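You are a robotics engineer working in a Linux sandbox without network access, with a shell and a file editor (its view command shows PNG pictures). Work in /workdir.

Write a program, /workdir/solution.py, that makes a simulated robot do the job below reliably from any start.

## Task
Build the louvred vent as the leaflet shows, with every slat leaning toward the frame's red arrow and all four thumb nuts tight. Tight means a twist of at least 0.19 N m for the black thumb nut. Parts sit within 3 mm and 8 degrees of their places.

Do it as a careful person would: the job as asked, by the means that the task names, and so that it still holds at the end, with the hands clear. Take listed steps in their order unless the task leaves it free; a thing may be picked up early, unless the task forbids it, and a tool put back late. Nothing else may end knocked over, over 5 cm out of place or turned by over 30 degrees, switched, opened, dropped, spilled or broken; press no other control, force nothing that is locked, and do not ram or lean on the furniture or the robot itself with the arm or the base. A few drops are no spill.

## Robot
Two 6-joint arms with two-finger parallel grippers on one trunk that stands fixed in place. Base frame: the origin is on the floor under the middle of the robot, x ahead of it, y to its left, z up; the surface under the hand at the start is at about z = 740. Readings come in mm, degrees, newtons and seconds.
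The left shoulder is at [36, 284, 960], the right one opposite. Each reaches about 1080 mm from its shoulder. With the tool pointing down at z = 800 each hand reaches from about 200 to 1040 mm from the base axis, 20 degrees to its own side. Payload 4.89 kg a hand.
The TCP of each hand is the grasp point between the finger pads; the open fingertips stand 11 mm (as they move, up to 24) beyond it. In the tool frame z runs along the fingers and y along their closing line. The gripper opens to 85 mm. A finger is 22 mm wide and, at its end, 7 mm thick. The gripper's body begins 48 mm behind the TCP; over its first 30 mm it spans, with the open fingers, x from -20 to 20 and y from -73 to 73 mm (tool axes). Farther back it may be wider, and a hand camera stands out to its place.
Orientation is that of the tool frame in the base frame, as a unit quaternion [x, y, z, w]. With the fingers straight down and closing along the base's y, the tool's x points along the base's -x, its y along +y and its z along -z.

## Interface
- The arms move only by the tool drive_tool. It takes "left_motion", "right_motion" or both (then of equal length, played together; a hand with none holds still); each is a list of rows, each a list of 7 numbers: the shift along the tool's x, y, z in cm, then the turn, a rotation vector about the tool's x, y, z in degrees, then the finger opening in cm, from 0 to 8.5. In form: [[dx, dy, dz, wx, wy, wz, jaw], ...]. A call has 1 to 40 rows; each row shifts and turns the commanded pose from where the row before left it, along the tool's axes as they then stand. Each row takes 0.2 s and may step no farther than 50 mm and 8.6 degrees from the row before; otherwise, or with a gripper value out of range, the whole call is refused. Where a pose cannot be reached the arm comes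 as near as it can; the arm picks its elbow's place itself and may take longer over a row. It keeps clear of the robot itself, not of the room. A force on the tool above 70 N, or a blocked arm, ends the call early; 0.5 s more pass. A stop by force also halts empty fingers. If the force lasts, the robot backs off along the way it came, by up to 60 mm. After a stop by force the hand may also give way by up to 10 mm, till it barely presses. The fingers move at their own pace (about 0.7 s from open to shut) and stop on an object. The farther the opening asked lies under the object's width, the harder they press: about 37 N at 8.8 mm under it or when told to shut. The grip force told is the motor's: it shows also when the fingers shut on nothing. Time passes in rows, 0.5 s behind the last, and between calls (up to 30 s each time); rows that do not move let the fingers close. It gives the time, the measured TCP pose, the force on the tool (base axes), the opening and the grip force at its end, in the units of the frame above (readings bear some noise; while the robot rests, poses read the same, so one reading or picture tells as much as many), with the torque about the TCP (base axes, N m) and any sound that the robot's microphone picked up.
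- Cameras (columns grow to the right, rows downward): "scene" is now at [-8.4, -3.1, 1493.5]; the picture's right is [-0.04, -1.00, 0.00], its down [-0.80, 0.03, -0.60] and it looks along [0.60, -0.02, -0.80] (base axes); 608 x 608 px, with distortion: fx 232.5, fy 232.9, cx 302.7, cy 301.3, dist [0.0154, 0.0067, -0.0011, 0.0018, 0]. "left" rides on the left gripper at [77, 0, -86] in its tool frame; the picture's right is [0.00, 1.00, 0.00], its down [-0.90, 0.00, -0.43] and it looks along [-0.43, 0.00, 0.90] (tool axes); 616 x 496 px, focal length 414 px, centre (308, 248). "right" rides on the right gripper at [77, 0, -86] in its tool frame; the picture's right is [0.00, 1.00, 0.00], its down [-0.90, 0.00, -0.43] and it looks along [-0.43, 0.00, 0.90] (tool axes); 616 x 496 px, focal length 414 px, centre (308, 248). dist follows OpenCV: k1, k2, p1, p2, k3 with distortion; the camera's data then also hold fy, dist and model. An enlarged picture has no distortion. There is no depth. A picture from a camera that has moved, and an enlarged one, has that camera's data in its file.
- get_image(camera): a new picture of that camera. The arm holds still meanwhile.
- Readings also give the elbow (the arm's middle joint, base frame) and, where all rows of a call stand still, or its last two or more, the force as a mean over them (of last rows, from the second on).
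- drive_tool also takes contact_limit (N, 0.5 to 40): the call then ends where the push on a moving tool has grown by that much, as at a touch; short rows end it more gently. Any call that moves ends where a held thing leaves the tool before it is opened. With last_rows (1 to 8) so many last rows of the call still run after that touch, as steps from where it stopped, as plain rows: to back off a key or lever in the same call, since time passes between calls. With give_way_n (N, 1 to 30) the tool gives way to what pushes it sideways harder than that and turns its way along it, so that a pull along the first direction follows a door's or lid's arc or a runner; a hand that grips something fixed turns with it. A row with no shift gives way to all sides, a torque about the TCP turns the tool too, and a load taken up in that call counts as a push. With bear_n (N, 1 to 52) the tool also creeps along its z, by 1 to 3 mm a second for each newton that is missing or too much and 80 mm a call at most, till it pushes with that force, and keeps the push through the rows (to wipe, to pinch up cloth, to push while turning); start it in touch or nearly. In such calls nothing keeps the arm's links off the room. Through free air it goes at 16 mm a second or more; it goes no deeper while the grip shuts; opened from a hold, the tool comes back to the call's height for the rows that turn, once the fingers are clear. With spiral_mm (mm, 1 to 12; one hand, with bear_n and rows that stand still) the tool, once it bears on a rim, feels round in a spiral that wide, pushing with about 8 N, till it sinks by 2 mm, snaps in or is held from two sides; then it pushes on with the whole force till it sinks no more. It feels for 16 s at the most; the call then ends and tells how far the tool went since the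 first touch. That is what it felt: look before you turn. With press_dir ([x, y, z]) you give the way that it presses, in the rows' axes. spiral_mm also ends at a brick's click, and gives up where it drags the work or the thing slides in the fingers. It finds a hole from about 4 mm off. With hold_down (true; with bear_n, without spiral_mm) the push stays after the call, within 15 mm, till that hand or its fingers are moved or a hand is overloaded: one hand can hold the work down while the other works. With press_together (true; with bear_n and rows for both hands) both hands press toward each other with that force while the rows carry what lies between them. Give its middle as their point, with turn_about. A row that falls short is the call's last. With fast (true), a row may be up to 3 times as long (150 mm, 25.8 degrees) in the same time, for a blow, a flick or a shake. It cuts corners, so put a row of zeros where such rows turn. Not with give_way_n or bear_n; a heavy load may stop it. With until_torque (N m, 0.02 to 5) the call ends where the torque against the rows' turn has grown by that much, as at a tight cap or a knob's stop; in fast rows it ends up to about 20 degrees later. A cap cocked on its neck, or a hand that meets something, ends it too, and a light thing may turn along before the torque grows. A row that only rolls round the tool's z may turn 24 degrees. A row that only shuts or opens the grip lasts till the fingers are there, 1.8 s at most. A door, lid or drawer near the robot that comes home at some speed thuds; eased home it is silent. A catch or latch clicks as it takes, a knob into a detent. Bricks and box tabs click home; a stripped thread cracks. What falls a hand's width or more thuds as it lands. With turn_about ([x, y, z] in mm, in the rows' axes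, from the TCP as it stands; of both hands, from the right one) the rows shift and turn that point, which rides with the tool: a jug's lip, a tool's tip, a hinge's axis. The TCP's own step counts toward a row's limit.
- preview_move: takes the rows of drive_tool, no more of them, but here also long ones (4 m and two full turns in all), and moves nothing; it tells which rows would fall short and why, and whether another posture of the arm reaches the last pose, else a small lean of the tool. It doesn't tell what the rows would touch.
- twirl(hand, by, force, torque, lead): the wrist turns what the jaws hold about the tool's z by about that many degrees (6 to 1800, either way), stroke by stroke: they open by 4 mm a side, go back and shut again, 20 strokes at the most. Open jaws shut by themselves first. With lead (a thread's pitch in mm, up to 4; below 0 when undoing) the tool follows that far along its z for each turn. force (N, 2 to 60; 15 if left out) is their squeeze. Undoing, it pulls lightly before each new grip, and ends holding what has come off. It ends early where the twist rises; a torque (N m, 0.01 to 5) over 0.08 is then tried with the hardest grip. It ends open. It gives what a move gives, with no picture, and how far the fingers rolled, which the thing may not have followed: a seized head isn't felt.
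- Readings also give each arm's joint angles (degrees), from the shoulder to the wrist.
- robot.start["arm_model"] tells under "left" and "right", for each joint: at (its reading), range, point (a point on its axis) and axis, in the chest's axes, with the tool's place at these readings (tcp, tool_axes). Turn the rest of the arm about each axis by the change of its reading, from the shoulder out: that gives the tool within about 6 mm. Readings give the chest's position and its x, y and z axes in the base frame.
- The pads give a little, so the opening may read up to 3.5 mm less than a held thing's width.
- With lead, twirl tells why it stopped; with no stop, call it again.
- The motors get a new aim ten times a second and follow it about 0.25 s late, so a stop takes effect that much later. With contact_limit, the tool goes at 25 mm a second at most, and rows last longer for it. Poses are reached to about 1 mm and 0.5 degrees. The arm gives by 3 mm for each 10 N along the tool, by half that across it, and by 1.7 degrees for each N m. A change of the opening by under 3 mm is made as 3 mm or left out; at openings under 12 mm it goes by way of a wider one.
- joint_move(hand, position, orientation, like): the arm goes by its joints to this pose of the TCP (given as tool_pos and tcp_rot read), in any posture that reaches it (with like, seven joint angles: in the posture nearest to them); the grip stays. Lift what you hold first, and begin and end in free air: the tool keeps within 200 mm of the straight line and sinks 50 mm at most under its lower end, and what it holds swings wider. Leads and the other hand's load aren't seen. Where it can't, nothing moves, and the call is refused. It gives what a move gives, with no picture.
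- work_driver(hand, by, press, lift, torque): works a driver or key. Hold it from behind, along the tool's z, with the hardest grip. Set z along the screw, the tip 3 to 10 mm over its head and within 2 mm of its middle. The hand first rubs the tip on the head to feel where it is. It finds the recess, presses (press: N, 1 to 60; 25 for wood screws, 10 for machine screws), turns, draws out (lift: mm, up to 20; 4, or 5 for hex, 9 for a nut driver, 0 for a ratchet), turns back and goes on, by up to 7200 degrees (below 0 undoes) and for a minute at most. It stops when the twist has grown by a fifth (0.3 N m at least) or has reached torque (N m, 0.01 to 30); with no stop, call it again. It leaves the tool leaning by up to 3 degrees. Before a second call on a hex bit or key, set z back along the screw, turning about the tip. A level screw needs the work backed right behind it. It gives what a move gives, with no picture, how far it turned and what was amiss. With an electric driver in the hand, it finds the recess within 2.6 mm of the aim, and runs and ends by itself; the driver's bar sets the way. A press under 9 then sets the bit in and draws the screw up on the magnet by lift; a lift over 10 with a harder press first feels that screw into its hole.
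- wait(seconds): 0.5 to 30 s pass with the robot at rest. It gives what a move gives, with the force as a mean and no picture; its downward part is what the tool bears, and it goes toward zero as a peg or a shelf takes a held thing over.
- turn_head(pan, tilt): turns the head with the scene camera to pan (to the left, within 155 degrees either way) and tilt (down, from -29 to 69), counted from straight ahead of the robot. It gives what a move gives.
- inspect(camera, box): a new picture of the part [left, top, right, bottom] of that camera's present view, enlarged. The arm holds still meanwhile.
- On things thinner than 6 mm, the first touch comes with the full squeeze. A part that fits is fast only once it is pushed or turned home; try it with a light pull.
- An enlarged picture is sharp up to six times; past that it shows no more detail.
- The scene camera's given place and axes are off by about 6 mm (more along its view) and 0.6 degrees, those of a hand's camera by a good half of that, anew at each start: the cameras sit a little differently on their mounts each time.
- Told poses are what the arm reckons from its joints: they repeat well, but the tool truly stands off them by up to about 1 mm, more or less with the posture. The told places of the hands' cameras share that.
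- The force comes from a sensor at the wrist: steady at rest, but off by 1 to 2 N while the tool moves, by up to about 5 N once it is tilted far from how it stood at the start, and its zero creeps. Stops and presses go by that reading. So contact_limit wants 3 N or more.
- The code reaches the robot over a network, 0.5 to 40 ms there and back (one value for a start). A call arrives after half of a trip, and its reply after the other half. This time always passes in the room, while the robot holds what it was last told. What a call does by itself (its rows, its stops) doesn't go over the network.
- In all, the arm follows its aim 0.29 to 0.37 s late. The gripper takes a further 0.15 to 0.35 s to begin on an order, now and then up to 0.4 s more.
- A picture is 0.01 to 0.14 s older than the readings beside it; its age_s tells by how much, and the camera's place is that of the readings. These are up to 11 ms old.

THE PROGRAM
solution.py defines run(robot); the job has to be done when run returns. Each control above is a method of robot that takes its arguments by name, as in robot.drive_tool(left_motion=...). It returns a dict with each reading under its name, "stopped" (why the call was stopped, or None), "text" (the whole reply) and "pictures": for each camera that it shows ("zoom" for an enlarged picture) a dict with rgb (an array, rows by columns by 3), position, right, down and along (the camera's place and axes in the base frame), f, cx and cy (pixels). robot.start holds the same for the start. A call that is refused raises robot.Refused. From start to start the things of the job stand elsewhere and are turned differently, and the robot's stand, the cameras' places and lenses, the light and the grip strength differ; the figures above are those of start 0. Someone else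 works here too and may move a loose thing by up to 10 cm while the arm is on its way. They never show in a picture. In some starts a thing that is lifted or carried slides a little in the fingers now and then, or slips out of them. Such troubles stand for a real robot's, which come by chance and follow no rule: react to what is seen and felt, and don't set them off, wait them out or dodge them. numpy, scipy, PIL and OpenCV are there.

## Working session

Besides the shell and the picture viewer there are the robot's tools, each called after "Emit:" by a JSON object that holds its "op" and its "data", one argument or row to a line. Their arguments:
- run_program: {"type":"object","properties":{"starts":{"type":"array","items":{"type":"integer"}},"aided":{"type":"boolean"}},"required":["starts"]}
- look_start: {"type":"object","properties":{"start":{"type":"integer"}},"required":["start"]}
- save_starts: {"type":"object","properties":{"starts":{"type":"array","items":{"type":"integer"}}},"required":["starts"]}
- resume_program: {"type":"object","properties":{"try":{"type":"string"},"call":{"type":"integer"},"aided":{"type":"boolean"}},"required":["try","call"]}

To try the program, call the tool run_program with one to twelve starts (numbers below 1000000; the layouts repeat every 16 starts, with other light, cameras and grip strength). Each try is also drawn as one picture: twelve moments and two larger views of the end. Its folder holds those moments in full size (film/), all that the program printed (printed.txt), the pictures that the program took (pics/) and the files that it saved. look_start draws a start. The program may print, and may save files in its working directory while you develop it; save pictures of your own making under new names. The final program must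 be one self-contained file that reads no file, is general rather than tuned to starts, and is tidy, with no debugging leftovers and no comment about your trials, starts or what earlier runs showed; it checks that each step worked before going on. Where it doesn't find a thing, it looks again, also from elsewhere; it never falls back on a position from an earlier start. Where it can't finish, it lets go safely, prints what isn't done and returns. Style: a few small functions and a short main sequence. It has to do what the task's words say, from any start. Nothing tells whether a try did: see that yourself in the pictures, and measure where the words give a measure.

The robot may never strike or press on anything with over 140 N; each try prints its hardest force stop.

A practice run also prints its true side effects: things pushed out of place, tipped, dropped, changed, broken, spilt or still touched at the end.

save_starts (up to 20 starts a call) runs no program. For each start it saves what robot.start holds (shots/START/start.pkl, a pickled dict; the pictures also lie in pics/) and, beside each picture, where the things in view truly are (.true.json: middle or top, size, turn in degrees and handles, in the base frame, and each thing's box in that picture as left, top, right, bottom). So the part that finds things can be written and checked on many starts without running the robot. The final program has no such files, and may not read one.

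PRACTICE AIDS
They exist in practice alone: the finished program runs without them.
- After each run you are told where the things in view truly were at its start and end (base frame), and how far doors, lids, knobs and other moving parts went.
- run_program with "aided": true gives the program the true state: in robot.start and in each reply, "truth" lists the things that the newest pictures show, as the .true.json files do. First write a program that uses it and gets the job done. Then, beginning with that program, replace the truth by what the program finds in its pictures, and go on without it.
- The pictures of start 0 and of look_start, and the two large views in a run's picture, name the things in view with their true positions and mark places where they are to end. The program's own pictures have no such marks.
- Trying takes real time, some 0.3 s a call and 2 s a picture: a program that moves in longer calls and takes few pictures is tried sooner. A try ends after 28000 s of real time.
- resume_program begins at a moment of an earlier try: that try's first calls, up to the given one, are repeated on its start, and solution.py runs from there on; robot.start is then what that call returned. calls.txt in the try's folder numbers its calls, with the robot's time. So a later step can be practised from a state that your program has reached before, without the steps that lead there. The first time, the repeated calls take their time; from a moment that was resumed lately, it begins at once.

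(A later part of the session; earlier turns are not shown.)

```bash
cd /workdir && ls && ls src dev && cat build.sh && wc -l src/*
```

```text
build.sh
data
dev
mont.py
pics
runs
shots
solution.py
src
start0
tmp
dev:
collect.py
dat.py
ed.py
hooks.py
lg.sh
lib0.py
lib1.py
r.py
t1.py
t10.py
t11.py
t12.py
t13.py
t14.py
t15.py
t16.py
t17.py
t18.py
t19.py
t2.py
t20.py
t21.py
t22.py
t23.py
t3.py
t4.py
t5.py
t6.py
t7.py
t8.py
t9.py
util.py
v.py
x1.py

src:
00_geometry.py
10_shapes.py
20_vision.py
25_survey.py
30_arm.py
40_bench.py
50_plan.py
60_skills.py
#!/bin/bash
# ./build.sh dev [extra.py]  |  ./build.sh final
cd /workdir
if [ "$1" = final ]; then cat src/*.py | grep -v '# dev$' > solution.py
else cat src/*.py $2 dev/hooks.py > solution.py; fi
python -c "import solution" && wc -l solution.py
  118 src/00_geometry.py
  126 src/10_shapes.py
  168 src/20_vision.py
  173 src/25_survey.py
  120 src/30_arm.py
  239 src/40_bench.py
  156 src/50_plan.py
  309 src/60_skills.py
 1409 total
```

```bash
cd /workdir && cat src/00_geometry.py src/10_shapes.py
```

```text
"""Builds the louvred vent: combs, slats, sleeves, guard and thumb nuts, in the leaflet's order.

Lengths are in mm, angles in degrees, poses are 4 x 4 matrices in the base frame.
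"""
from functools import cache, cached_property
from itertools import product
from typing import NamedTuple

import cv2
import numpy as np
from numpy.linalg import inv, norm
from scipy.fft import irfft2, next_fast_len, rfft2
from scipy.spatial import ConvexHull
from scipy.spatial.transform import Rotation

cv2.setNumThreads(1)

TABLE = 740
SIDES = (-1, 1)


# ---------------------------------------------------------------- geometry

def shift(x=0, y=0, z=0):
    pose = np.eye(4)
    pose[:3, 3] = x, y, z
    return pose


def turn(x=0, y=0, z=0):
    pose = np.eye(4)
    pose[:3, :3] = cv2.Rodrigues(np.radians([x, y, z]))[0]
    return pose


def turn_of(pose):
    return Rotation.from_matrix(pose[:3, :3]).as_rotvec(degrees=True)


def apply(pose, points):
    return np.asarray(points) @ pose[:3, :3].T + pose[:3, 3]


def motion(step):
    return shift(*step[:3]) @ turn(*step[3:])


def level(pose):
    """Upright axes at a pose's origin, with y along the heading of the pose's y."""
    return shift(*pose[:3, 3]) @ turn(z=np.degrees(np.arctan2(-pose[0, 1], pose[1, 1])))


def on_table(pose):
    return shift(z=TABLE - pose[2, 3]) @ level(pose)


def wrapped(angle):
    return (angle + 180) % 360 - 180


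def unit(vectors):
    return vectors / (norm(vectors, axis=-1, keepdims=True) + 1e-9)


class Solid:
    """A convex body: its corners, the planes that bound it and points along its edges."""

    def __init__(self, corners):
        self.corners = np.array(corners, float)
        hull = ConvexHull(self.corners)
        self.planes, self.triangles = np.unique(hull.equations.round(4), axis=0), self.corners[hull.simplices]

    def points(self):
        return np.vstack([np.linspace(a, b, int(norm(b - a) / 3) + 2)
                          for triangle in self.triangles for a, b in zip(triangle, np.roll(triangle, 1, 0))])


def box(xs, ys, zs):
    return Solid(list(product(xs, ys, zs)))


def prism(outline, zs):
    return Solid([(x, y, z) for x, y in outline for z in zs])


def rod(radius, zs, x=0, y=0, facets=20):
    angles = np.arange(facets) * 2 * np.pi / facets
    return prism(zip(x + radius * np.cos(angles), y + radius * np.sin(angles)), zs)


def hull(*solids):
    return Solid(np.vstack([solid.corners for solid in solids]))


def pierced(solids, eye, points, reach):
    """Which rays from the eye meet a solid within reach times the way to their point."""
    planes = np.vstack([solid.planes for solid in solids]).astype('f4')
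    firsts = np.cumsum([0] + [len(solid.planes) for solid in solids[:-1]])
    slope = planes[:, :3] @ (points - eye).T.astype('f4') + np.float32(1e-9)
    way = -(planes[:, :3] @ eye + planes[:, 3]).astype('f4')[:, None] / slope
    enter = np.maximum.reduceat(np.where(slope < 0, way, 0), firsts)
    leave = np.minimum.reduceat(np.where(slope > 0, way, reach), firsts)
    return (np.maximum(enter, 0) < np.minimum(leave, reach)).any(0)


def gap(solids, points):
    """The least distance from the solids to the points; below zero where they overlap."""
    return min((points @ solid.planes[:, :3].T + solid.planes[:, 3]).max(1).min(initial=99) for solid in solids)


def first(entry):
    return entry[0]


def best(scored):
    return max(scored, key=first)[1]


# ---------------------------------------------------------------- shapes

# Mixes of red, green and blue in which a colour stands out. Metal may stand out either way.
TINTS = {'teal': (-1, .5, .5), 'dark': (-.5, -.4, -.1), 'black': (-1.1, -.3, .75), 'pale': (-1, 0, 1.3), 'red': (1, -1, 0),
         'grey': (-1.2, 0, 1.2), 'bright': (0, .3, .7), 'metal': (-1.3, 0, 1.8)}
STUDS = [(104 * i, 58 * j) for i, j in ((-1, -1), (1, 1), (1, -1), (-1, 1))]
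SLOTS = (np.arange(8) - 3.5) * 21


class Shape:
    """A rigid kind of thing. Its body and each mark on it is a tint with convex solids.

    rests lists how it usually lies, as a turn about its y and a height; tumbles lists the turns that it may have
    on top of other things. It looks alike every period degrees.
    """

    def __init__(self, name, body, *marks, rests=((0, 0),), tumbles=(0,), period=180):
        self.name, self.solids, self.period = name, body[1], period
        self.layers = [layer for layer in (body, *marks) if layer[0]]
        self.details = [solid for tint, solids in marks if tint in ('dark', 'metal') for solid in solids]
        self.rests = [shift(z=TABLE + height) @ turn(y=tilt) for tilt, height in rests]
        self.corners = np.vstack([solid.corners for solid in self.solids])
        self.radius = norm(self.corners, axis=1).max()
        self.odd_rests = [shift(z=lift) @ self.resting(tilt) for lift in (4, 24, 44) for tilt in tumbles]

    def resting(self, tilt):
        return shift(z=TABLE - self.bottom(turn(y=tilt))) @ turn(y=tilt)

    def bottom(self, pose):
        return apply(pose, self.corners)[:, 2].min()

    @cached_property
    def points(self):
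        points = np.vstack([solid.points() for solid in self.solids + self.details])
        return points[np.unique((points / 1.5).round(), axis=0, return_index=True)[1]]


def frame_shape():
    """The tray's sides are in the shade, so they are cut away under its white top faces."""
    profile, tray = [(0, 7), (2, 7), (6, 2), (8, 2)], []
    for s in SIDES:
        tray += [box((-124, 124), (45 * s, 76 * s), (1.9, 2)), box((90 * s, 124 * s), (-76, 76), (1.9, 2)),
                 Solid([(i * (130 - inset), s * (82 - inset), z) for i in SIDES for inset, z in profile]),
                 Solid([(s * (130 - inset), i * (82 - inset), z) for i in SIDES for inset, z in profile])]
    arrow = prism([(124, 0), (98, 22), (98, -22)], (2, 2.3))
    studs = [hull(rod(3, (2, 58), x, y, 10), rod(1.9, (58, 63), x, y, 10)) for x, y in STUDS]
    return Shape('frame', ('bright', tray), ('red', [arrow]), ('metal', studs), period=360)


def comb_shape():
    body = [box((-11, 11), (-116, 116), (-10, -8))]
    for wall in (-11, -9), (9, 11):
        body.append(box(wall, (-116, 116), (-10, -4)))
        for a, b in zip([-116, *(SLOTS + 1.2)], [*(SLOTS - 1.2), 116]):
            top = [(a + 1.7 * (a > -116), 10), (b - 1.7 * (b < 116), 10)]
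            body.append(Solid([(x, y, z) for y, z in [*product((a, b), (-5, 8)), *top] for x in wall]))
    return Shape('comb', ('black', body), rests=[(0, 10), (90, 11), (180, 10)], tumbles=range(0, 181, 45))


def slat_shape():
    blade = Solid([(6.15 * s + .65 * t, y, 7.4 * s - .55 * t) for s, t, y in product(SIDES, SIDES, (-43.8, 43.8))])
    foot, tab = box((-7, -5.3), (-71.6, 71.6), (-19.8, -7.4)), box((5.3, 7), (-43.8, 43.8), (7.4, 19.8))
    return Shape('slat', ('teal', [foot, blade, tab]), period=360,
                 rests=[(66.4, 3.4), (3, 29), (-113.6, 3.4), (30, 15)], tumbles=range(-180, 180, 30))


def guard_shape():
    plate = prism([(x * i, y * j) for x, y in ((64, 118), (69.7, 115.7), (72, 110))
                   for i, j in product(SIDES, SIDES)], (0, 2))
    holes = [rod(4, (2, 2.1), y, x) for x, y in STUDS]
    return Shape('guard', ('grey', [plate, box((-9, 9), (-45, 45), (2, 22))]), ('metal', holes))


def rack_shape():
    rails, tops = ([box((50 * s, 66 * s), (-125, 125), (low, 21)) for s in SIDES] for low in (0, 20.9))
    screws = [rod(3.5, (6, 6.1), 30 * i, 119 * j) for i, j in product(SIDES, SIDES)]
    return Shape('rack', (None, [box((-68, 68), (-125, 125), (0, 6)), *rails]), ('bright', tops),
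                 ('pale', [box((-50, 50), (-125, 125), (6, 6.1))]), ('dark', screws))


def plate_shape():
    screws = [rod(3.5, (6, 6.1), 42 * i, 102 * j) for i, j in product(SIDES, SIDES)]
    pins = [rod(2.5, (6, 18), 28, y, 10) for y in (-82.5, -27.5, 27.5, 82.5)]
    return Shape('pin plate', ('bright', [box((-50, 50), (-110, 110), (5.9, 6))]), ('dark', screws), ('dark', pins),
                 period=360)


def finger_tip(width):
    """How far the fingertips stand beyond the TCP at an opening."""
    return np.sqrt(57.5 ** 2 - (width / 2 - 5.7) ** 2) - 33.2


@cache
def pads_shape(width):
    rounded = [(6 + 5 * np.cos(a), 5 * np.sin(a) - 4.5) for a in np.radians(range(0, 91, 30))]
    return Shape('pads', ('dark', [
        Solid([(i * x, s * (width / 2 + y), finger_tip(width) + z)
               for x, z in [(11, -37), *rounded] for i in SIDES for y in (0, 6.7)]) for s in SIDES]))


@cache
def hand_shape(width):
    tip, inner, body = finger_tip(width), width / 2, []
    for s in SIDES:
        body.append(Solid([(x, s * (inner + y), tip - z) for x in (-7.5, 7.5)
                           for y, z in ((6, 6), (11.5, 6), (14, 14), (14, 38), (6, 38))]))
        body.append(Solid([(i * x, s * y, z) for i in SIDES for x, y, z in
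                           ((14, inner + 2, tip - 40), (14, inner + 14, tip - 38), (14, inner + 34, tip - 48),
                            (20, 73, -60), (20, 60, -80), (20, inner / 2, -80))]))
    return Shape('hand', ('dark', body))


WRIST = [box((-20, 20), (-45, 45), (-80, -48)), box((-56, 42), (-45, 45), (-170, -78)),
         box((40, 96), (-28, 28), (-130, -70)), rod(65, (-310, -170), facets=8)]
FRAME, COMB, SLAT, GUARD = frame_shape(), comb_shape(), slat_shape(), guard_shape()
SLEEVE = Shape('sleeve', ('metal', [rod(7, (-23, 23))]), ('metal', [rod(7, (23 * s, 23.1 * s)) for s in SIDES]),
               ('dark', [rod(3.5, (23 * s, 23.1 * s)) for s in SIDES]), rests=[(0, 23), (90, 7)],
               tumbles=(0, 30, 60, 90), period=0)
NUT = Shape('nut', ('black', [hull(rod(12.7, (-2, 7)), rod(11.7, (7, 8))), rod(7, (-8, -2))]),
            ('dark', [rod(3.25, (8 * s, 8.1 * s)) for s in SIDES]),
            rests=[(0, 8), (44, 10.6), (180, 8), (90, 13)], tumbles=(0, 44, 180, 90, 135), period=0)
RACK, PLATE = rack_shape(), plate_shape()
LEAFLET = Shape('leaflet', ('pale', [box((0, 4), (-210, 210), (z, z + 20)) for z in range(0, 320, 20)]),
                rests=[(30, 4)], period=360)
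```

```bash
cd /workdir && cat src/20_vision.py src/25_survey.py
```

```text
# ---------------------------------------------------------------- measuring in pictures

class View:
    """A pinhole picture with the camera's pose and the shapes that always block its sight."""

    def __init__(self, rgb, camera, focal, centre, blockers=()):
        self.rgb, self.camera, self.focal, self.centre = rgb.astype('f4'), camera, focal, np.array(centre)
        self.blockers, self.tinted = list(blockers), {}

    def pixels(self, points):
        """Where points given in the camera's axes show."""
        return points[..., :2] / np.maximum(points[..., 2:], 1) * self.focal + self.centre

    def point(self, pixel, height):
        """The point at a height that shows at a pixel."""
        ray = self.camera[:3, :3] @ [*(pixel - self.centre) / self.focal, 1]
        return self.camera[:3, 3] + ray * (height - self.camera[2, 3]) / ray[2]

    def shows(self, pixels, margin=3):
        return ((pixels > margin) & (pixels < np.array(self.rgb.shape[1::-1]) - margin)).all(-1)

    def sample(self, tint, pixels):
        if tint not in self.tinted:
            self.tinted[tint] = cv2.GaussianBlur(self.rgb @ np.float32(TINTS[tint]), (0, 0), .7)
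        return cv2.remap(self.tinted[tint], pixels.astype('f4'), None, cv2.INTER_LINEAR,
                         borderMode=cv2.BORDER_REPLICATE)


def rim(view, solid, seen):
    """Points along a solid's silhouette, closer on its short sides, with their outward directions in the picture."""
    flat = view.pixels(apply(seen, solid.corners))
    order = cv2.convexHull(flat.astype('f4'), returnPoints=False)[:, 0]
    order = np.append(order, order[0])
    sides = np.diff(flat[order], axis=0)
    run = np.append(0, np.cumsum(np.minimum(norm(sides, axis=1), 900) ** .5))
    at = np.interp(np.arange(.5, run[-1]), run, np.arange(len(run)))
    side, part = at.astype(int), (at % 1)[:, None]
    points = solid.corners[order[side]] * (1 - part) + solid.corners[order[side + 1]] * part
    return points, unit(sides[side, ::-1] * [1, -1])


def may_overlap(view, *pair):
    rays = [pose[:3, 3] - view.camera[:3, 3] for _, pose in pair]
    return norm(unit(rays[0]) - unit(rays[1])) < sum(shape.radius / norm(ray) for (shape, _), ray in zip(pair, rays))


def outline(view, shape, pose, others=()):
    """The visible outline of a shape: for each layer its tint, points and outward directions."""
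    seen, layers = inv(view.camera) @ pose, []
    eye = inv(seen)[:3, 3]
    others = [*view.blockers, *(other for other in others if may_overlap(view, (shape, pose), other))]
    for tint, solids in shape.layers:
        points, outward = map(np.vstack, zip(*(rim(view, solid, seen) for solid in solids)))
        ahead = apply(seen, points)
        beside = points + (outward * ahead[:, 2:] * 1.5 / view.focal) @ seen[:2, :3]
        keep = view.shows(view.pixels(ahead)) & (ahead[:, 2] > 20)
        if solids is shape.solids:
            keep[keep] = ~pierced(solids, eye, beside[keep], 9)
        else:
            keep[keep] = ~pierced(shape.solids, eye, points[keep], .998)
        for other, place in others:
            there = inv(place) @ pose
            keep[keep] = ~pierced(other.solids, apply(there, eye), apply(there, beside[keep]), .99)
        if keep.any():
            layers.append((tint, points[keep], outward[keep]))
    return layers


def edges(view, tint, pixels, outward, reach):
    """How far outward of each pixel the tint falls off, and how sure that edge is (0 to 1)."""
    steps = np.arange(-reach - 2, reach + 2.1)
    profile = view.sample(tint, pixels[:, None] + steps[:, None] * outward[:, None])
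    fall = profile[:, :-2] - profile[:, 2:]
    fall = abs(fall) if tint == 'metal' else fall
    before, middle, after = fall[:, :-2], fall[:, 1:-1], fall[:, 2:]
    peaks = np.where((middle >= before) & (middle > after), middle, 0).clip(0)
    top = np.arange(len(pixels)), (peaks * np.exp(-.5 * (steps[2:-2] / reach) ** 2)).argmax(1)
    fine = (before - after)[top] / np.minimum(2 * (before - 2 * middle + after)[top], -1e-3)
    return steps[2:-2][top[1]] + fine.clip(-1, 1), peaks[top] ** 2 / (peaks[top] ** 2 + 10 ** 2)


def solve(marks, poses, spread, values, reach):
    """Moves the values till the outlines lie on the pictures' edges; also gives the share that does.

    marks holds a view and an outline for each pose, in camera axes, that poses(values) gives.
    spread says how far each value may be from zero.
    """
    def project(values):
        return [view.pixels(apply(seen, points))
                for (view, layers), seen in zip(marks, poses(values)) for _, points, _ in layers]

    strands = [(view, tint, outward) for view, layers in marks for tint, _, outward in layers]
    if not strands:
        return values, 0
    normals, pixels = np.vstack([outward for *_, outward in strands]), project(values)
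    found = [edges(view, tint, at, outward, reach) for (view, tint, outward), at in zip(strands, pixels)]
    (offset, sure), pixels = map(np.hstack, zip(*found)), np.vstack(pixels)
    slopes = np.array([((np.vstack(project(values + step)) - pixels) * normals).sum(1) / .01
                       for step in .01 * np.eye(len(values))]).T
    stiffness, change = 1 / np.square(spread), np.zeros(len(values))
    for scale in np.geomspace(reach, max(.7, reach / 4), 5):
        weight = sure / (1 + ((offset - slopes @ change) / scale) ** 2) ** 2 / 4
        change = np.linalg.solve(slopes.T * weight @ slopes + np.diag(stiffness),
                                 slopes.T * weight @ offset - stiffness * values)
    return values + change, np.mean(sure * np.exp(-.5 * (offset - slopes @ change) ** 2 / 1.2 ** 2))


def fit(views, shape, pose, spread, others=(), pivot=None, riders=(), reaches=(8, 4, 2, 2)):
    """The pose near the given one at which a shape best matches the views, and how well (0 to 1).

    spread says how far it may shift along and turn about the axes of the pivot.
    riders are shapes that move with it, each with its pose on it.
    """
    pivot = level(pose) if pivot is None else pivot
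    step, rest = np.zeros(6), inv(pivot) @ pose
    pairs = list(product(views, [(shape, np.eye(4)), *riders]))
    cameras = np.array([inv(view.camera) @ pivot for view, _ in pairs])
    seats = np.array([rest @ seat for _, (_, seat) in pairs])
    for reach in reaches:
        marks = [(view, outline(view, kind, pivot @ motion(step) @ rest @ seat,
                                [other for other in others if kind is shape or other[0] is not kind]))
                 for view, (kind, seat) in pairs]
        step, match = solve(marks, lambda x: cameras @ motion(x) @ seats, spread, step, reach)
    return pivot @ motion(step) @ rest, match


def silhouette(view, solids, pose, corner=(0, 0), size=None, scale=1):
    """The part of a window of the picture that the solids cover."""
    seen, mask = inv(view.camera) @ pose, np.zeros(size or view.rgb.shape[:2], 'u1')
    for solid in solids:
        flat = (view.pixels(apply(seen, solid.corners)) - corner) / scale
        cv2.fillConvexPoly(mask, cv2.convexHull(np.int32(flat * 16)), 1, shift=4)
    return mask


def edge_sources(view, tint, corner, size, scale, within):
    """A window whose sum over an area is the length of that area's border at which the tint falls off."""
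    grid = np.arange(size * 2) * scale / 2 - scale / 4
    grid = np.float32(np.dstack(np.meshgrid(grid, grid)) + corner)
    down, right = np.gradient(cv2.resize(cv2.GaussianBlur(view.sample(tint, grid), (0, 0), 1.5), (size, size)))
    gain = 1 / np.sqrt(down ** 2 + right ** 2 + 8 ** 2)
    if within is not None:
        gain *= cv2.remap(within, grid[::2, ::2], None, cv2.INTER_NEAREST)
    return -np.gradient(down * gain, axis=0) - np.gradient(right * gain, axis=1)


def slide(view, shape, poses, margin, within=None):
    """Slides each pose sideways by up to margin mm to where it suits the picture; gives (score, pose) pairs."""
    middle = apply(inv(view.camera), poses[0][:3, 3])
    zoom = view.focal / middle[2]
    scale = max(1, zoom * shape.radius / 36)
    half, slack = int(1.2 * shape.radius * zoom / scale) + 2, int(margin * zoom / scale) + 1
    centre, size, found = view.pixels(middle), next_fast_len(2 * (half + slack), True), []
    sources = {tint: rfft2(edge_sources(view, tint, centre - (half + slack) * scale, size, scale, within))
               for tint, _ in shape.layers}
    for pose in poses:
        eye, total = apply(inv(pose), view.camera[:3, 3]), 0
        for tint, solids in shape.layers:
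            if solids is not shape.solids:
                hidden = pierced(shape.solids, eye, np.array([solid.corners.mean(0) for solid in solids]), .999)
                solids = [solid for solid, gone in zip(solids, hidden) if not gone]
            mask = silhouette(view, solids, pose, centre - half * scale, (size, size), scale).astype('f4')
            along = irfft2(sources[tint] * rfft2(mask).conj(), mask.shape)[:2 * slack + 1, :2 * slack + 1]
            total += (abs(along) if tint == 'metal' else along) - .3 * np.hypot(*np.gradient(mask)).sum()
        _, score, _, peak = cv2.minMaxLoc(total)
        pixel = view.pixels(apply(inv(view.camera), pose[:3, 3])) + (np.array(peak) - slack) * scale
        found.append((score, shift(*view.point(pixel, pose[2, 3]) - pose[:3, 3]) @ pose))
    return found


# ---------------------------------------------------------------- finding things on the table

WOOD = np.float32([190, 165, 125])


def balanced(rgb):
    """The picture with exposure and colour cast set so that the table has its usual colour."""
    red, green, blue = np.moveaxis(rgb[::4, ::4].astype('f4'), 2, 0)
    wood = (red > 1.2 * blue) & (green > 1.12 * blue) & (red > 70)
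    return rgb * (WOOD / np.median(rgb[::4, ::4][wood], 0) if wood.mean() > .05 else 1)


def camera_pose(picture):
    pose = shift(*picture['position'])
    axes = np.transpose([picture['right'], picture['down'], picture['along']])
    pose[:3, :3] = Rotation.from_matrix(axes).as_matrix()
    return pose


def view_of(picture, camera, blockers=()):
    return View(balanced(picture['rgb']), camera, picture['f'], (picture['cx'] - .5, picture['cy'] - .5), blockers)


def top_view(views):
    """Views from one place joined into one that looks straight down, a millimetre to the pixel."""
    eye = views[0].camera[:3, 3]
    camera, focal = shift(*eye) @ turn(x=180) @ turn(z=90), eye[2] - TABLE
    centre, size = (720 - eye[1], 1200 - eye[0]), (1560, 900)
    total, weight = 0, 1e-20
    for view in views:
        warp = lens(focal, *centre) @ (inv(camera) @ view.camera)[:3, :3] @ inv(lens(view.focal, *view.centre))
        blend = np.outer(*map(np.hanning, view.rgb.shape[:2])) ** 2
        for shape, pose in view.blockers:
            blend *= ~cover(view, shape.solids, pose)
        tile = cv2.warpPerspective(np.dstack([view.rgb * blend[..., None], blend]).astype('f4'), warp, size)
        total, weight = total + tile[..., :3], weight + tile[..., 3:]
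    return View(total / weight, camera, focal, centre, views[0].blockers)


def lens(focal, cx, cy):
    return np.array([[focal, 0, cx], [0, focal, cy], [0, 0, 1]])


class Thing:
    """Something on the table. A part that is built in has a seat: its pose on the frame."""

    def __init__(self, shape, pose):
        self.shape, self.pose, self.seat = shape, pose, None
        self.inspected = self.tight = False

    def __getitem__(self, index):
        return (self.shape, self.pose)[index]


def colour_masks(view):
    """The table's pixels and, among them, those of each colour."""
    red, green, blue = np.moveaxis(cv2.GaussianBlur(view.rgb, (0, 0), 1), 2, 0)
    brown = (blue < .76 * red - 3) & (green > .6 * red)
    contours, _ = cv2.findContours(cv2.erode(np.uint8(brown & (red > 140)), np.ones((5, 5))), cv2.RETR_EXTERNAL,
                                   cv2.CHAIN_APPROX_SIMPLE)
    table = cv2.fillConvexPoly(np.zeros(red.shape, 'u1'), cv2.convexHull(max(contours, key=cv2.contourArea)), 1) > 0
    teal = green + blue > 2.3 * red + 25
    plain, dark = ~teal & ~brown & (red > 0), green < 85
    masks = {'table': table, 'teal': teal, 'red': red > green + 70, 'plain': plain, 'dark': plain & dark,
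             'white': plain & (blue > 165), 'grey': plain & ~dark & (blue > .87 * red) & (green < 190)}
    return {colour: mask & table for colour, mask in masks.items()}


def guesses(view, shape, rests, ray, margin, within):
    """For each way that a shape may lie, and either way round, its likeliest pose near a line of sight."""
    for rest in rests:
        x, y, _ = ray[0] + (ray[1] - ray[0]) * (rest[2, 3] - ray[0][2]) / (ray[1] - ray[0])[2]
        span = shape.period if abs(rest[2, 2]) > .9999 else 360
        yaws = np.linspace(0, span, max(1, round(span * min(shape.radius, 150) / 380)), endpoint=False)
        scored = slide(view, shape, [shift(x, y) @ turn(z=yaw) @ rest for yaw in yaws], margin, within)
        winner = best(scored)
        yield winner
        if span == 360:
            yield best([entry for entry in scored if entry[1][:3, 1] @ winner[:3, 1] < 0])


def likeliest(views, shape, fits, others):
    """Of several fits, the one that explains most of the edges in the views; earlier ones are favoured."""
    def length(pose):
        return sum(len(points) for view in views for _, points, _ in outline(view, shape, pose, others))

    return best([((match - .3) * length(pose) ** .7 * .97 ** min(rank, 4), (pose, match))
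                 for rank, (pose, match) in enumerate(fits)])


def identify(view, shape, blob, others):
    """The pose at which a shape explains a patch of the view from above, and its match."""
    spots = np.argwhere(blob)[:, ::-1]
    ray = view.camera[:3, 3], view.point(spots[norm(spots - spots.mean(0), axis=1).argmin()], TABLE)
    spread = {SLAT: (9, 9, .3, 1, 10, 9), FRAME: (30, 30, 9, .6, .6, 9)}.get(shape, (30, 30, .1, .05, .05, 9))
    reaches = (24, 12, 6, 3, 2)[0 if shape.radius > 130 else 2:]
    return likeliest([view], shape, [fit([view], shape, guess, spread, others, reaches=reaches) for guess in guesses(
        view, shape, shape.rests, ray, shape.radius + 5, None if shape is FRAME else grown(blob, 8))], others)


def locate(views, shape, ray, margin, others, known=()):
    """How a part lies near a line of sight, from close views, and its match.

    Odd ways to lie are tried only if the usual ones don't explain the views well.
    """
    def fits(rests, spread, known=()):
        starts = [*known, *guesses(views[0], shape, rests, ray, margin, fresh)]
        found = [fit(views, shape, start, spread, others, reaches=(12, 6, 3, 2)) for start in starts]
        return [(pose, match * (shape.bottom(pose) > TABLE - 3) * all(
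            kind is not shape or norm((place - pose)[:3, 3]) > 8 for kind, place in others)) for pose, match in found]

    borders = sum(cv2.morphologyEx(silhouette(views[0], kind.solids, pose), cv2.MORPH_GRADIENT, np.ones((7, 7)))
                  for kind, pose in others)
    fresh = None if known else np.uint8(borders == 0)
    usual = (5, 5, 4, 3, 10, 5) if shape is SLAT else (5, 5, 4, 1, 1, 5)
    pose, match = likeliest(views, shape, fits(shape.rests, usual, known), others)
    if match < .62:
        pose, match = likeliest(views, shape, [(pose, match), *fits(shape.odd_rests, (8, 8, 10, 12, 12, 8))], others)
    return pose, match


def grown(mask, margin):
    return cv2.dilate(np.uint8(mask), np.ones((2 * margin + 1,) * 2))


def cover(view, solids, pose):
    return grown(silhouette(view, solids, pose), 4) > 0


def unexplained(view, masks, shape, things):
    """The pixels of a shape's colour that the known things don't account for."""
    free = masks[WANTED[shape][1]].copy()
    for kind, pose in things:
        backdrop = kind in (FRAME, PLATE, GUARD, RACK)[:{SLEEVE: 2}.get(shape)]
        free &= ~cover(view, kind.solids, pose) | backdrop & (masks['dark'] | masks['teal'])
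        free &= ~cover(view, kind.details, pose) | masks['teal']
    return free


def largest_patch(mask):
    _, labels = cv2.connectedComponents(grown(mask, 2))
    return mask & (labels == np.bincount(labels[mask], minlength=1).argmax())


# For each shape: how many there are, its colour, the least patch of that (mm2) and the least match.
WANTED = {LEAFLET: (1, 'white', 30000, .4), FRAME: (1, 'red', 150, .5), GUARD: (1, 'grey', 8000, .5),
          PLATE: (1, 'white', 8000, .5), RACK: (1, 'white', 2500, .45), COMB: (2, 'dark', 2200, .45),
          SLAT: (8, 'teal', 250, .35), NUT: (4, 'dark', 250, .45), SLEEVE: (4, 'plain', 20, .45)}


def search(view, things, shapes=WANTED):
    """Adds to the things those that the view shows besides them."""
    masks = colour_masks(view)
    for shape in shapes:
        count, _, patch, least = WANTED[shape]
        count -= sum(thing.shape is shape for thing in things)
        if count <= 0:
            continue
        free, found = unexplained(view, masks, shape, things), []
        while (blob := largest_patch(free)).sum() >= patch:
            pose, match = identify(view, shape, blob, things)
            thing = Thing(shape, pose)
            thing.match = match  # dev
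            explained = cover(view, shape.solids, pose) & free
            if DEBUG: print('   ', shape.name, blob.sum(), pose[:3, 3], round(match, 2), explained.sum())  # dev
            if match > least and explained.sum() >= patch:
                found.append((match, thing))
                blob = explained
            free &= ~blob
        things += [thing for _, thing in sorted(found, key=lambda entry: -entry[0])[:count]]
DEBUG = False  # dev
```

```bash
cd /workdir && cat src/30_arm.py src/40_bench.py
```

```text
# ---------------------------------------------------------------- arms

DOWN = turn(y=180)
MOUNT = shift(76.8, 0, -86.2) @ turn(y=-25.5) @ turn(z=90)


class Setback(Exception):
    """A step didn't work; the table has to be looked at again."""


def lean_and_yaw(tool):
    """A tool's attitude as a lean out of the vertical after a turn about it."""
    axis = np.array([tool[1, 2], -tool[0, 2], 0])
    lean = unit(axis) * np.degrees(np.arctan2(norm(axis), -tool[2, 2]))
    upright = turn(*-lean) @ tool @ DOWN
    return lean, np.degrees(np.arctan2(upright[1, 0], upright[0, 0]))


class Arm:
    def __init__(self, robot, side):
        self.robot, self.side, self.sign = robot, side, 1 if side == 'left' else -1
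        self.base = np.array([60, 420 * self.sign, 960])
        self.home = shift(480, 580 * self.sign, 1060) @ DOWN
        self.mount, self.jaw = MOUNT, 85
        self.load = self.hold = None
        self.read(robot.start)

    def read(self, reply):
        self.pose = shift(*reply[f'{self.side}_tool_pos'])
        self.pose[:3, :3] = Rotation.from_quat(reply[f'{self.side}_tcp_rot']).as_matrix()
        self.width, self.force, self.torque = (
            np.array(reply[f'{self.side}_{name}']) for name in ('grip_width', 'force', 'wrist_torque'))
        return reply

    @property
    def downward(self):
        return (-self.pose[2, :3]).tolist()

    def posture(self, tool):
        """For a tool pose: the way from the shoulder to the forearm's end, the wrist's roll and the arm's heading."""
        wrist = tool[:3, 3] - 242 * tool[:3, 2] - self.base
        heading = np.arctan2(wrist[1], wrist[0]) + self.sign * np.arcsin(min(1, 134 / norm(wrist[:2])))
        across = np.array([-np.sin(heading), np.cos(heading), 0])
        link = unit(np.cross(tool[:3, 2], across))
        roll = np.arctan2(-tool[:3, 1] @ link, -tool[:3, 0] @ link)
        return wrist + 134 * self.sign * across - 100 * link, np.degrees(roll), np.degrees(heading)

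    def reaches(self, tool, spare=0):
        stretch, roll, _ = self.posture(tool)
        return 200 < norm(stretch) < 810 - spare and abs(roll) < 170 - 2 * spare and tool[2, 2] < -.5

    def path(self, start, goal, step=45):
        """Poses on the straight way to a goal, rolling the way that the wrist can."""
        (lean, yaw), (goal_lean, goal_yaw) = lean_and_yaw(start), lean_and_yaw(goal)
        swing = sum(self.posture(goal)[1:]) - sum(self.posture(start)[1:])
        swing += wrapped(goal_yaw - yaw - swing)
        way, tilt = goal[:3, 3] - start[:3, 3], goal_lean - lean
        count = int(max(norm(way) / step, (abs(swing) + norm(tilt)) / 8.4)) + 1
        return [shift(*start[:3, 3] + t * way) @ turn(*lean + t * tilt) @ turn(z=yaw + t * swing) @ DOWN
                for t in np.arange(1, count + 1) / count]

    def drive(self, steps, **limits):
        """Plays steps of the tool; tells why they were stopped, if they were."""
        rows = [[*map(float, [*step[:3, 3] / 10, *turn_of(step), self.jaw / 10])] for step in steps]
        for first in range(0, len(rows), 40):
            reply = self.read(self.robot.drive_tool(**{f'{self.side}_motion': rows[first:first + 40]}, **limits))
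            if reply['stopped']:
                log('stopped', self.pose[:3, 3], self.force, self.width, reply['stopped'][:60])  # dev
                return reply['stopped']
        return None

    def move(self, *goals, step=45, **limits):
        poses = [self.pose]
        for goal in goals:
            poses += self.path(poses[-1], goal, step)
        return self.drive([inv(a) @ b for a, b in zip(poses, poses[1:])], **limits)

    def settle(self, goal):
        """Takes out what is left of an error, in the whole millimetres and half degrees that the arm follows."""
        for _ in range(2):
            way, angle = goal[:3, 3] - self.pose[:3, 3], turn_of(goal @ inv(self.pose))
            error = np.array([way.round() * (abs(way) > (.65, .65, 1.5)), (angle * 2).round() / 2 * (abs(angle) > (.6, .6, .33))])
            if not error.any() or abs(error).max() > 4:
                break
            self.drive([motion((error @ self.pose[:3, :3]).ravel())])

    def grip(self, jaw, rows=1, **limits):
        self.jaw = jaw
        self.drive([np.eye(4)] * rows, **limits)

    def view(self):
        picture = self.robot.get_image(camera=self.side)['pictures'][self.side]
        tool = camera_pose(picture) @ inv(MOUNT)
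        tool[:3, 3] = self.pose[:3, 3]
        fingers = [(shape(round(float(self.width), 1)), tool) for shape in (pads_shape, hand_shape)]
        return view_of(picture, tool @ self.mount, fingers)


def calibrate(arm, views, frame):
    """Finds how the hand's camera sits, from its own fingertips and from views of the frame."""
    def poses(values):
        camera = inv(MOUNT @ motion(values[:6]))
        return [seen for tool in tools for seen in (camera @ inv(tool) @ frame @ motion(values[6:]), camera)]

    tools, values = [view.blockers[0][1] for view in views], np.zeros(12)
    for reach in 24, 24, 16, 8, 4, 2, 2:
        marks = []
        for view, tool in zip(views, tools):
            view.camera, pads = tool @ MOUNT @ motion(values[:6]), view.blockers[0][0]
            points, outward = map(np.vstack, zip(*(rim(view, pad, inv(view.camera) @ tool) for pad in pads.solids)))
            back, inner = points[:, 2].max() - points[:, 2], abs(points[:, 1]) < abs(points[:, 1]).min() + .1
            bare = (back < 6) | inner & (back < 30)
            marks += [(view, outline(view, FRAME, frame @ motion(values[6:]))),
                      (view, [('dark', points[bare], outward[bare])])]
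        values, match = solve(marks, poses, (4, 4, 6, .5, .5, .5, 20, 20, .1, .02, .02, 5), values, reach)
    arm.mount = MOUNT @ motion(values[:6])
    log('calibrated', arm.side, values, match)  # dev
    return frame @ motion(values[6:]), match


# ---------------------------------------------------------------- what is where

CLEAR = TABLE + 90


class Bench:
    """The robot's arms and what it knows of the table."""

    def __init__(self, robot):
        self.robot, self.arms = robot, [Arm(robot, 'left'), Arm(robot, 'right')]
        self.things, self.tried, self.missed = [], [], []
        self.scene_error = self.overview = None

    @property
    def frame(self):
        for thing in self.things:
            if thing.shape is FRAME:
                return thing
        raise Setback('the frame is not in sight')

    def loose(self, shape):
        return [thing for thing in self.things if thing.shape is shape and thing.seat is None]

    def built(self, *shapes):
        return [thing for thing in self.things if thing.shape in shapes and thing.seat is not None]

    def besides(self, *things):
        return [thing for thing in self.things if thing not in (*things, *(arm.load for arm in self.arms))]

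    def obstacles(self, *ignored):
        return np.vstack([np.zeros((0, 3))] + [apply(pose, shape.points) for shape, pose in self.besides(*ignored)])

    def nearer_arm(self, point):
        return min(self.arms, key=lambda arm: norm(arm.base - point) + norm(arm.pose[:3, 3] - point) / 4)

    def move_frame(self, pose):
        self.frame.pose = pose
        for thing in self.built(*WANTED):
            thing.pose = pose @ thing.seat


def clearance(arm, tool, jaw, points):
    """How near the hand or the wrist comes to any of the points; below zero also if it is too near the table."""
    body = [*hand_shape(jaw).solids, *WRIST]
    joints = np.linspace(arm.base + arm.posture(tool)[0], apply(tool, (0, 0, -242)), 3)
    if min(joints[:, 2].min() - 75, *(apply(tool, solid.corners)[:, 2].min() for solid in body)) < TABLE + 5:
        return -9
    high = points[points[:, 2] > joints[:, 2].min() - 110]
    points = apply(inv(tool), points)
    points = points[(abs(points[:, 0]) < 115) & (abs(points[:, 1]) < 95) & (points[:, 2] < 45)]
    return min(gap(pads_shape(jaw).solids + body, points), norm(high - joints[:, None], axis=2).min(initial=999) - 80)


def lowest(arm, tool):
    """The height of the lowest bit of the fingers or of what they hold."""
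    tips = pads_shape(round(arm.jaw)).bottom(tool)
    return min(tips, arm.load.shape.bottom(tool @ arm.hold)) if arm.load else tips


def travel(bench, arm, goal):
    """Takes a hand to a pose: over the things on the table, round the leaflet and with the other arm away."""
    for other in bench.arms:
        if other is not arm and goal is not arm.home:
            park(bench, other)
    start, end = (shift(z=max(0, CLEAR - lowest(arm, tool))) @ tool for tool in (arm.pose, goal))
    tall = bench.obstacles(*(thing for thing in bench.things if thing.shape is not LEAFLET))
    for back in 0, 50, 100, 150, 200:
        route = [shift(-back if tool[0, 3] > 650 else 0) @ tool for tool in (start, end)]
        poses = arm.path(*route, 25)[:-1]
        if all(clearance(arm, tool, 85, tall) > 5 for tool in poses) and not (arm.load and any(
                gap(arm.load.shape.solids, apply(inv(tool @ arm.hold), tall)) < 10 for tool in poses)):
            break
    if stop := arm.move(start, *(route if back else []), end, goal, step=24 if arm.load else 45):
        raise Setback(f'the {arm.side} hand was stopped on its way: {stop}')


def park(bench, arm):
    if norm(arm.pose[:3, 3] - arm.home[:3, 3]) > 20:
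        travel(bench, arm, arm.home)


def vantage(bench, arm, point, distance, yaw, pitch):
    """A free tool pose, near the given yaw, from which the hand's camera looks down at a point."""
    x, y = unit((point - arm.base)[:2])
    points = bench.obstacles()
    for slant, swing in sorted(product(range(0, 49, 12), range(-150, 181, 30)), key=lambda way: 5 * way[0] + abs(way[1])):
        tool = (shift(*point) @ turn(slant * y, -slant * x) @ turn(z=yaw + swing) @ DOWN @ turn(y=-pitch)
                @ shift(z=-distance) @ turn(y=-4) @ turn(z=90) @ inv(MOUNT))
        if arm.reaches(tool) and clearance(arm, tool, 85, points) > 20:
            return tool
    raise Setback(f'the {arm.side} hand has no view of {point.round()}')


def look_at(bench, arm, point, distance, yaw=None, pitches=(8, 30)):
    """Brings the open hand over a point and takes a picture from each of several angles."""
    arm.jaw, views = 85, []
    for pitch in pitches:
        yaw = lean_and_yaw(arm.pose)[1] if yaw is None or views else yaw
        travel(bench, arm, vantage(bench, arm, np.array(point), distance, yaw, pitch))
        views.append(arm.view())
    return views


def close_views(bench, arm, thing, yaw=None, pitches=(8, 30)):
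    return look_at(bench, arm, thing.pose[:3, 3], max(210, 2.2 * thing.shape.radius), yaw, pitches)


def overlook(bench):
    """Takes the arms out of the way and a sharp picture of the whole table."""
    for arm in bench.arms:
        park(bench, arm)
    scene, tiles = bench.robot.get_image(camera='scene')['pictures']['scene'], []
    spots = [(900, y, 290) for y in (420, -50, -520)] + [(540, y, 215) for y in (480, 130, -220, -570)]
    for x, y, half in spots:
        right, down, along = apply(inv(camera_pose(scene)), [x, y, TABLE])
        window = [int(np.clip(scene['c' + axis] + scene['f'] * (at + side * half) / along, 0, len(scene['rgb'])))
                  for side in SIDES for axis, at in (('x', right), ('y', down))]
        picture = bench.robot.inspect(camera='scene', box=window)['pictures']['zoom']
        tiles.append(view_of(picture, camera_pose(picture)))
    return top_view(tiles)


def survey(bench):
    """Finds the frame and all loose things anew; what was seen from close by is kept if it still shows."""
    view = bench.overview = overlook(bench)
    view.camera = bench.scene_error @ view.camera
    log('overview frame', frame_fit(bench, [view])[1])  # dev
    if frame_fit(bench, [view])[1] < .4:
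        found = []
        search(view, found, [FRAME])
        if found:
            bench.move_frame(on_table(found[0].pose))
    loads = [arm.load for arm in bench.arms if arm.load]
    for arm in bench.arms:
        if arm.load:
            arm.load.pose = arm.pose @ arm.hold
    kept = [thing for thing in bench.besides() if thing.inspected and thing.seat is None and refit(bench, [view], thing, .4)]
    bench.things = [bench.frame, *bench.built(*WANTED), *bench.loose(RACK), *bench.loose(PLATE), *loads, *kept]
    search(view, bench.things)
    bench.things = [thing for thing in bench.things if thing.inspected or not any(
        thing.shape is shape and norm((thing.pose - pose)[:3, 3]) < 4 for shape, pose in bench.missed)]
    log('survey', ' '.join(f'{shape.name}:{len(bench.loose(shape))}' for shape in WANTED))  # dev
    for thing in bench.things: thing.seat is None and log('found', thing)  # dev
    show('survey', view, bench.things)  # dev


def refit(bench, views, thing, least, slack=.05):
    """Corrects a loose thing's pose a little, if it shows well enough; tells whether it does."""
    pose, match = fit(views, *thing, (2, 2, slack, .05, slack, 1), bench.besides(thing))
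    if match > least:
        thing.pose = pose
    return match > least


def refit_around(bench, views, point, radius, *ignored):
    for thing in bench.besides(bench.frame, *bench.built(*WANTED), *bench.loose(LEAFLET), *ignored):
        if norm(thing.pose[:3, 3] - point) < thing.shape.radius + radius:
            refit(bench, views, thing, .6, 4 if thing.shape in (SLAT, SLEEVE, NUT) else .05)


def look_for(bench, shape, x, y):
    """Looks round a spot with a hand's camera for a part that isn't known yet; tells whether one is there."""
    spot = np.array([x, y, TABLE + 20])
    views = look_at(bench, bench.nearer_arm(spot), spot, 290)
    refit_around(bench, views, spot, 100)
    pose, match = locate(views, shape, (spot, spot + (0, 0, 1)), 90, bench.besides())
    log('look for', Thing(shape, pose), match)  # dev
    show('lookfor', views, [(shape, pose)])  # dev
    if match > .55:
        bench.things.append(Thing(shape, pose))
        bench.things[-1].inspected = True
    return match > .55


def scan(bench, shape):
    """Looks over the table with the hands' cameras for a part that the head can't see."""
    hiding = [apply(thing.pose, spot)[:2] for kind, spots in (
        (FRAME, [(-65, 0, 0), (65, 0, 0)]), (PLATE, [(0, -55, 0), (0, 55, 0)]), (GUARD, [(0, -60, 0), (0, 60, 0)]),
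        (RACK, [(0, -65, 0), (0, 65, 0)])) for thing in bench.loose(kind) for spot in spots]
    for x, y in [*hiding, *product((850, 690, 530), range(-560, 561, 160))]:
        if look_for(bench, shape, x, y):
            return
    raise Setback(f'no loose {shape.name} is in sight')


def prepare(bench):
    """Finds the frame and tunes all three cameras on it."""
    bench.things = []
    bench.robot.turn_head(pan=0, tilt=48)
    search(overlook(bench), bench.things, [LEAFLET, FRAME])
    first_seen = bench.frame.pose
    bench.frame.pose = on_table(first_seen)
    for arm in bench.arms:
        views = [close_views(bench, arm, bench.frame, yaw * arm.sign, [8])[0] for yaw in (-100, -10, 80)]
        bench.frame.pose, match = calibrate(arm, views, best(slide(views[1], FRAME, [bench.frame.pose], 60)))
        show('calibration', views, [bench.frame])  # dev
        if match < .65:
            raise Setback(f'the frame does not show clearly to the {arm.side} hand')
    seen, match = fit([overlook(bench)], FRAME, first_seen, (5, 5, 3, .2, .2, 2))
    if match < .6 or norm((seen - first_seen)[:3, 3]) > 4:
        raise Setback('the frame was moved')
    bench.scene_error = bench.frame.pose @ inv(seen)


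def inspect_part(bench, arm, part, yaw):
    """Looks at a loose part from close by and settles how it lies; gives the pictures."""
    views, shape = close_views(bench, arm, part, yaw), part.shape
    ray = bench.overview.camera[:3, 3], part.pose[:3, 3]
    pose, match = locate(views, shape, ray, 12, bench.besides(part), [best(slide(views[0], shape, [part.pose], 10))])
    log('inspect', Thing(shape, pose), match)  # dev
    show('inspect', views, [(shape, pose)])  # dev
    part.inspected = match > .42
    if not part.inspected:
        bench.missed.append(part)
        raise Setback(f'the {shape.name} is not where it was')
    part.pose = pose
    refit_around(bench, views, pose[:3, 3], shape.radius + 20, part)
    return views


def frame_fit(bench, views):
    """The frame's pose in the views, and its match. It is taken to have moved only where that shows clearly."""
    riders = [(thing.shape, thing.seat) for thing in bench.built(GUARD, NUT) or bench.built(COMB)]
    others = [thing for thing in bench.things if thing is not bench.frame]
    still, moved = (fit(views, *bench.frame, (far, far, .02, .02, .02, yaw), others, riders=riders, reaches=reaches)
                    for far, yaw, reaches in ((.7, .07, (4, 2)), (4, 1.5, (16, 8, 4, 2))))
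    return moved if moved[1] > still[1] + .05 else still


def check_frame(bench, views):
    """Follows small moves of the frame."""
    pose, match = frame_fit(bench, views)
    log('frame', offset(level(pose), bench.frame.pose, pose), match, Thing(FRAME, pose))  # dev
    if match < .25:
        raise Setback('the frame is not where it was')
    if match > .35:
        bench.move_frame(pose)
```

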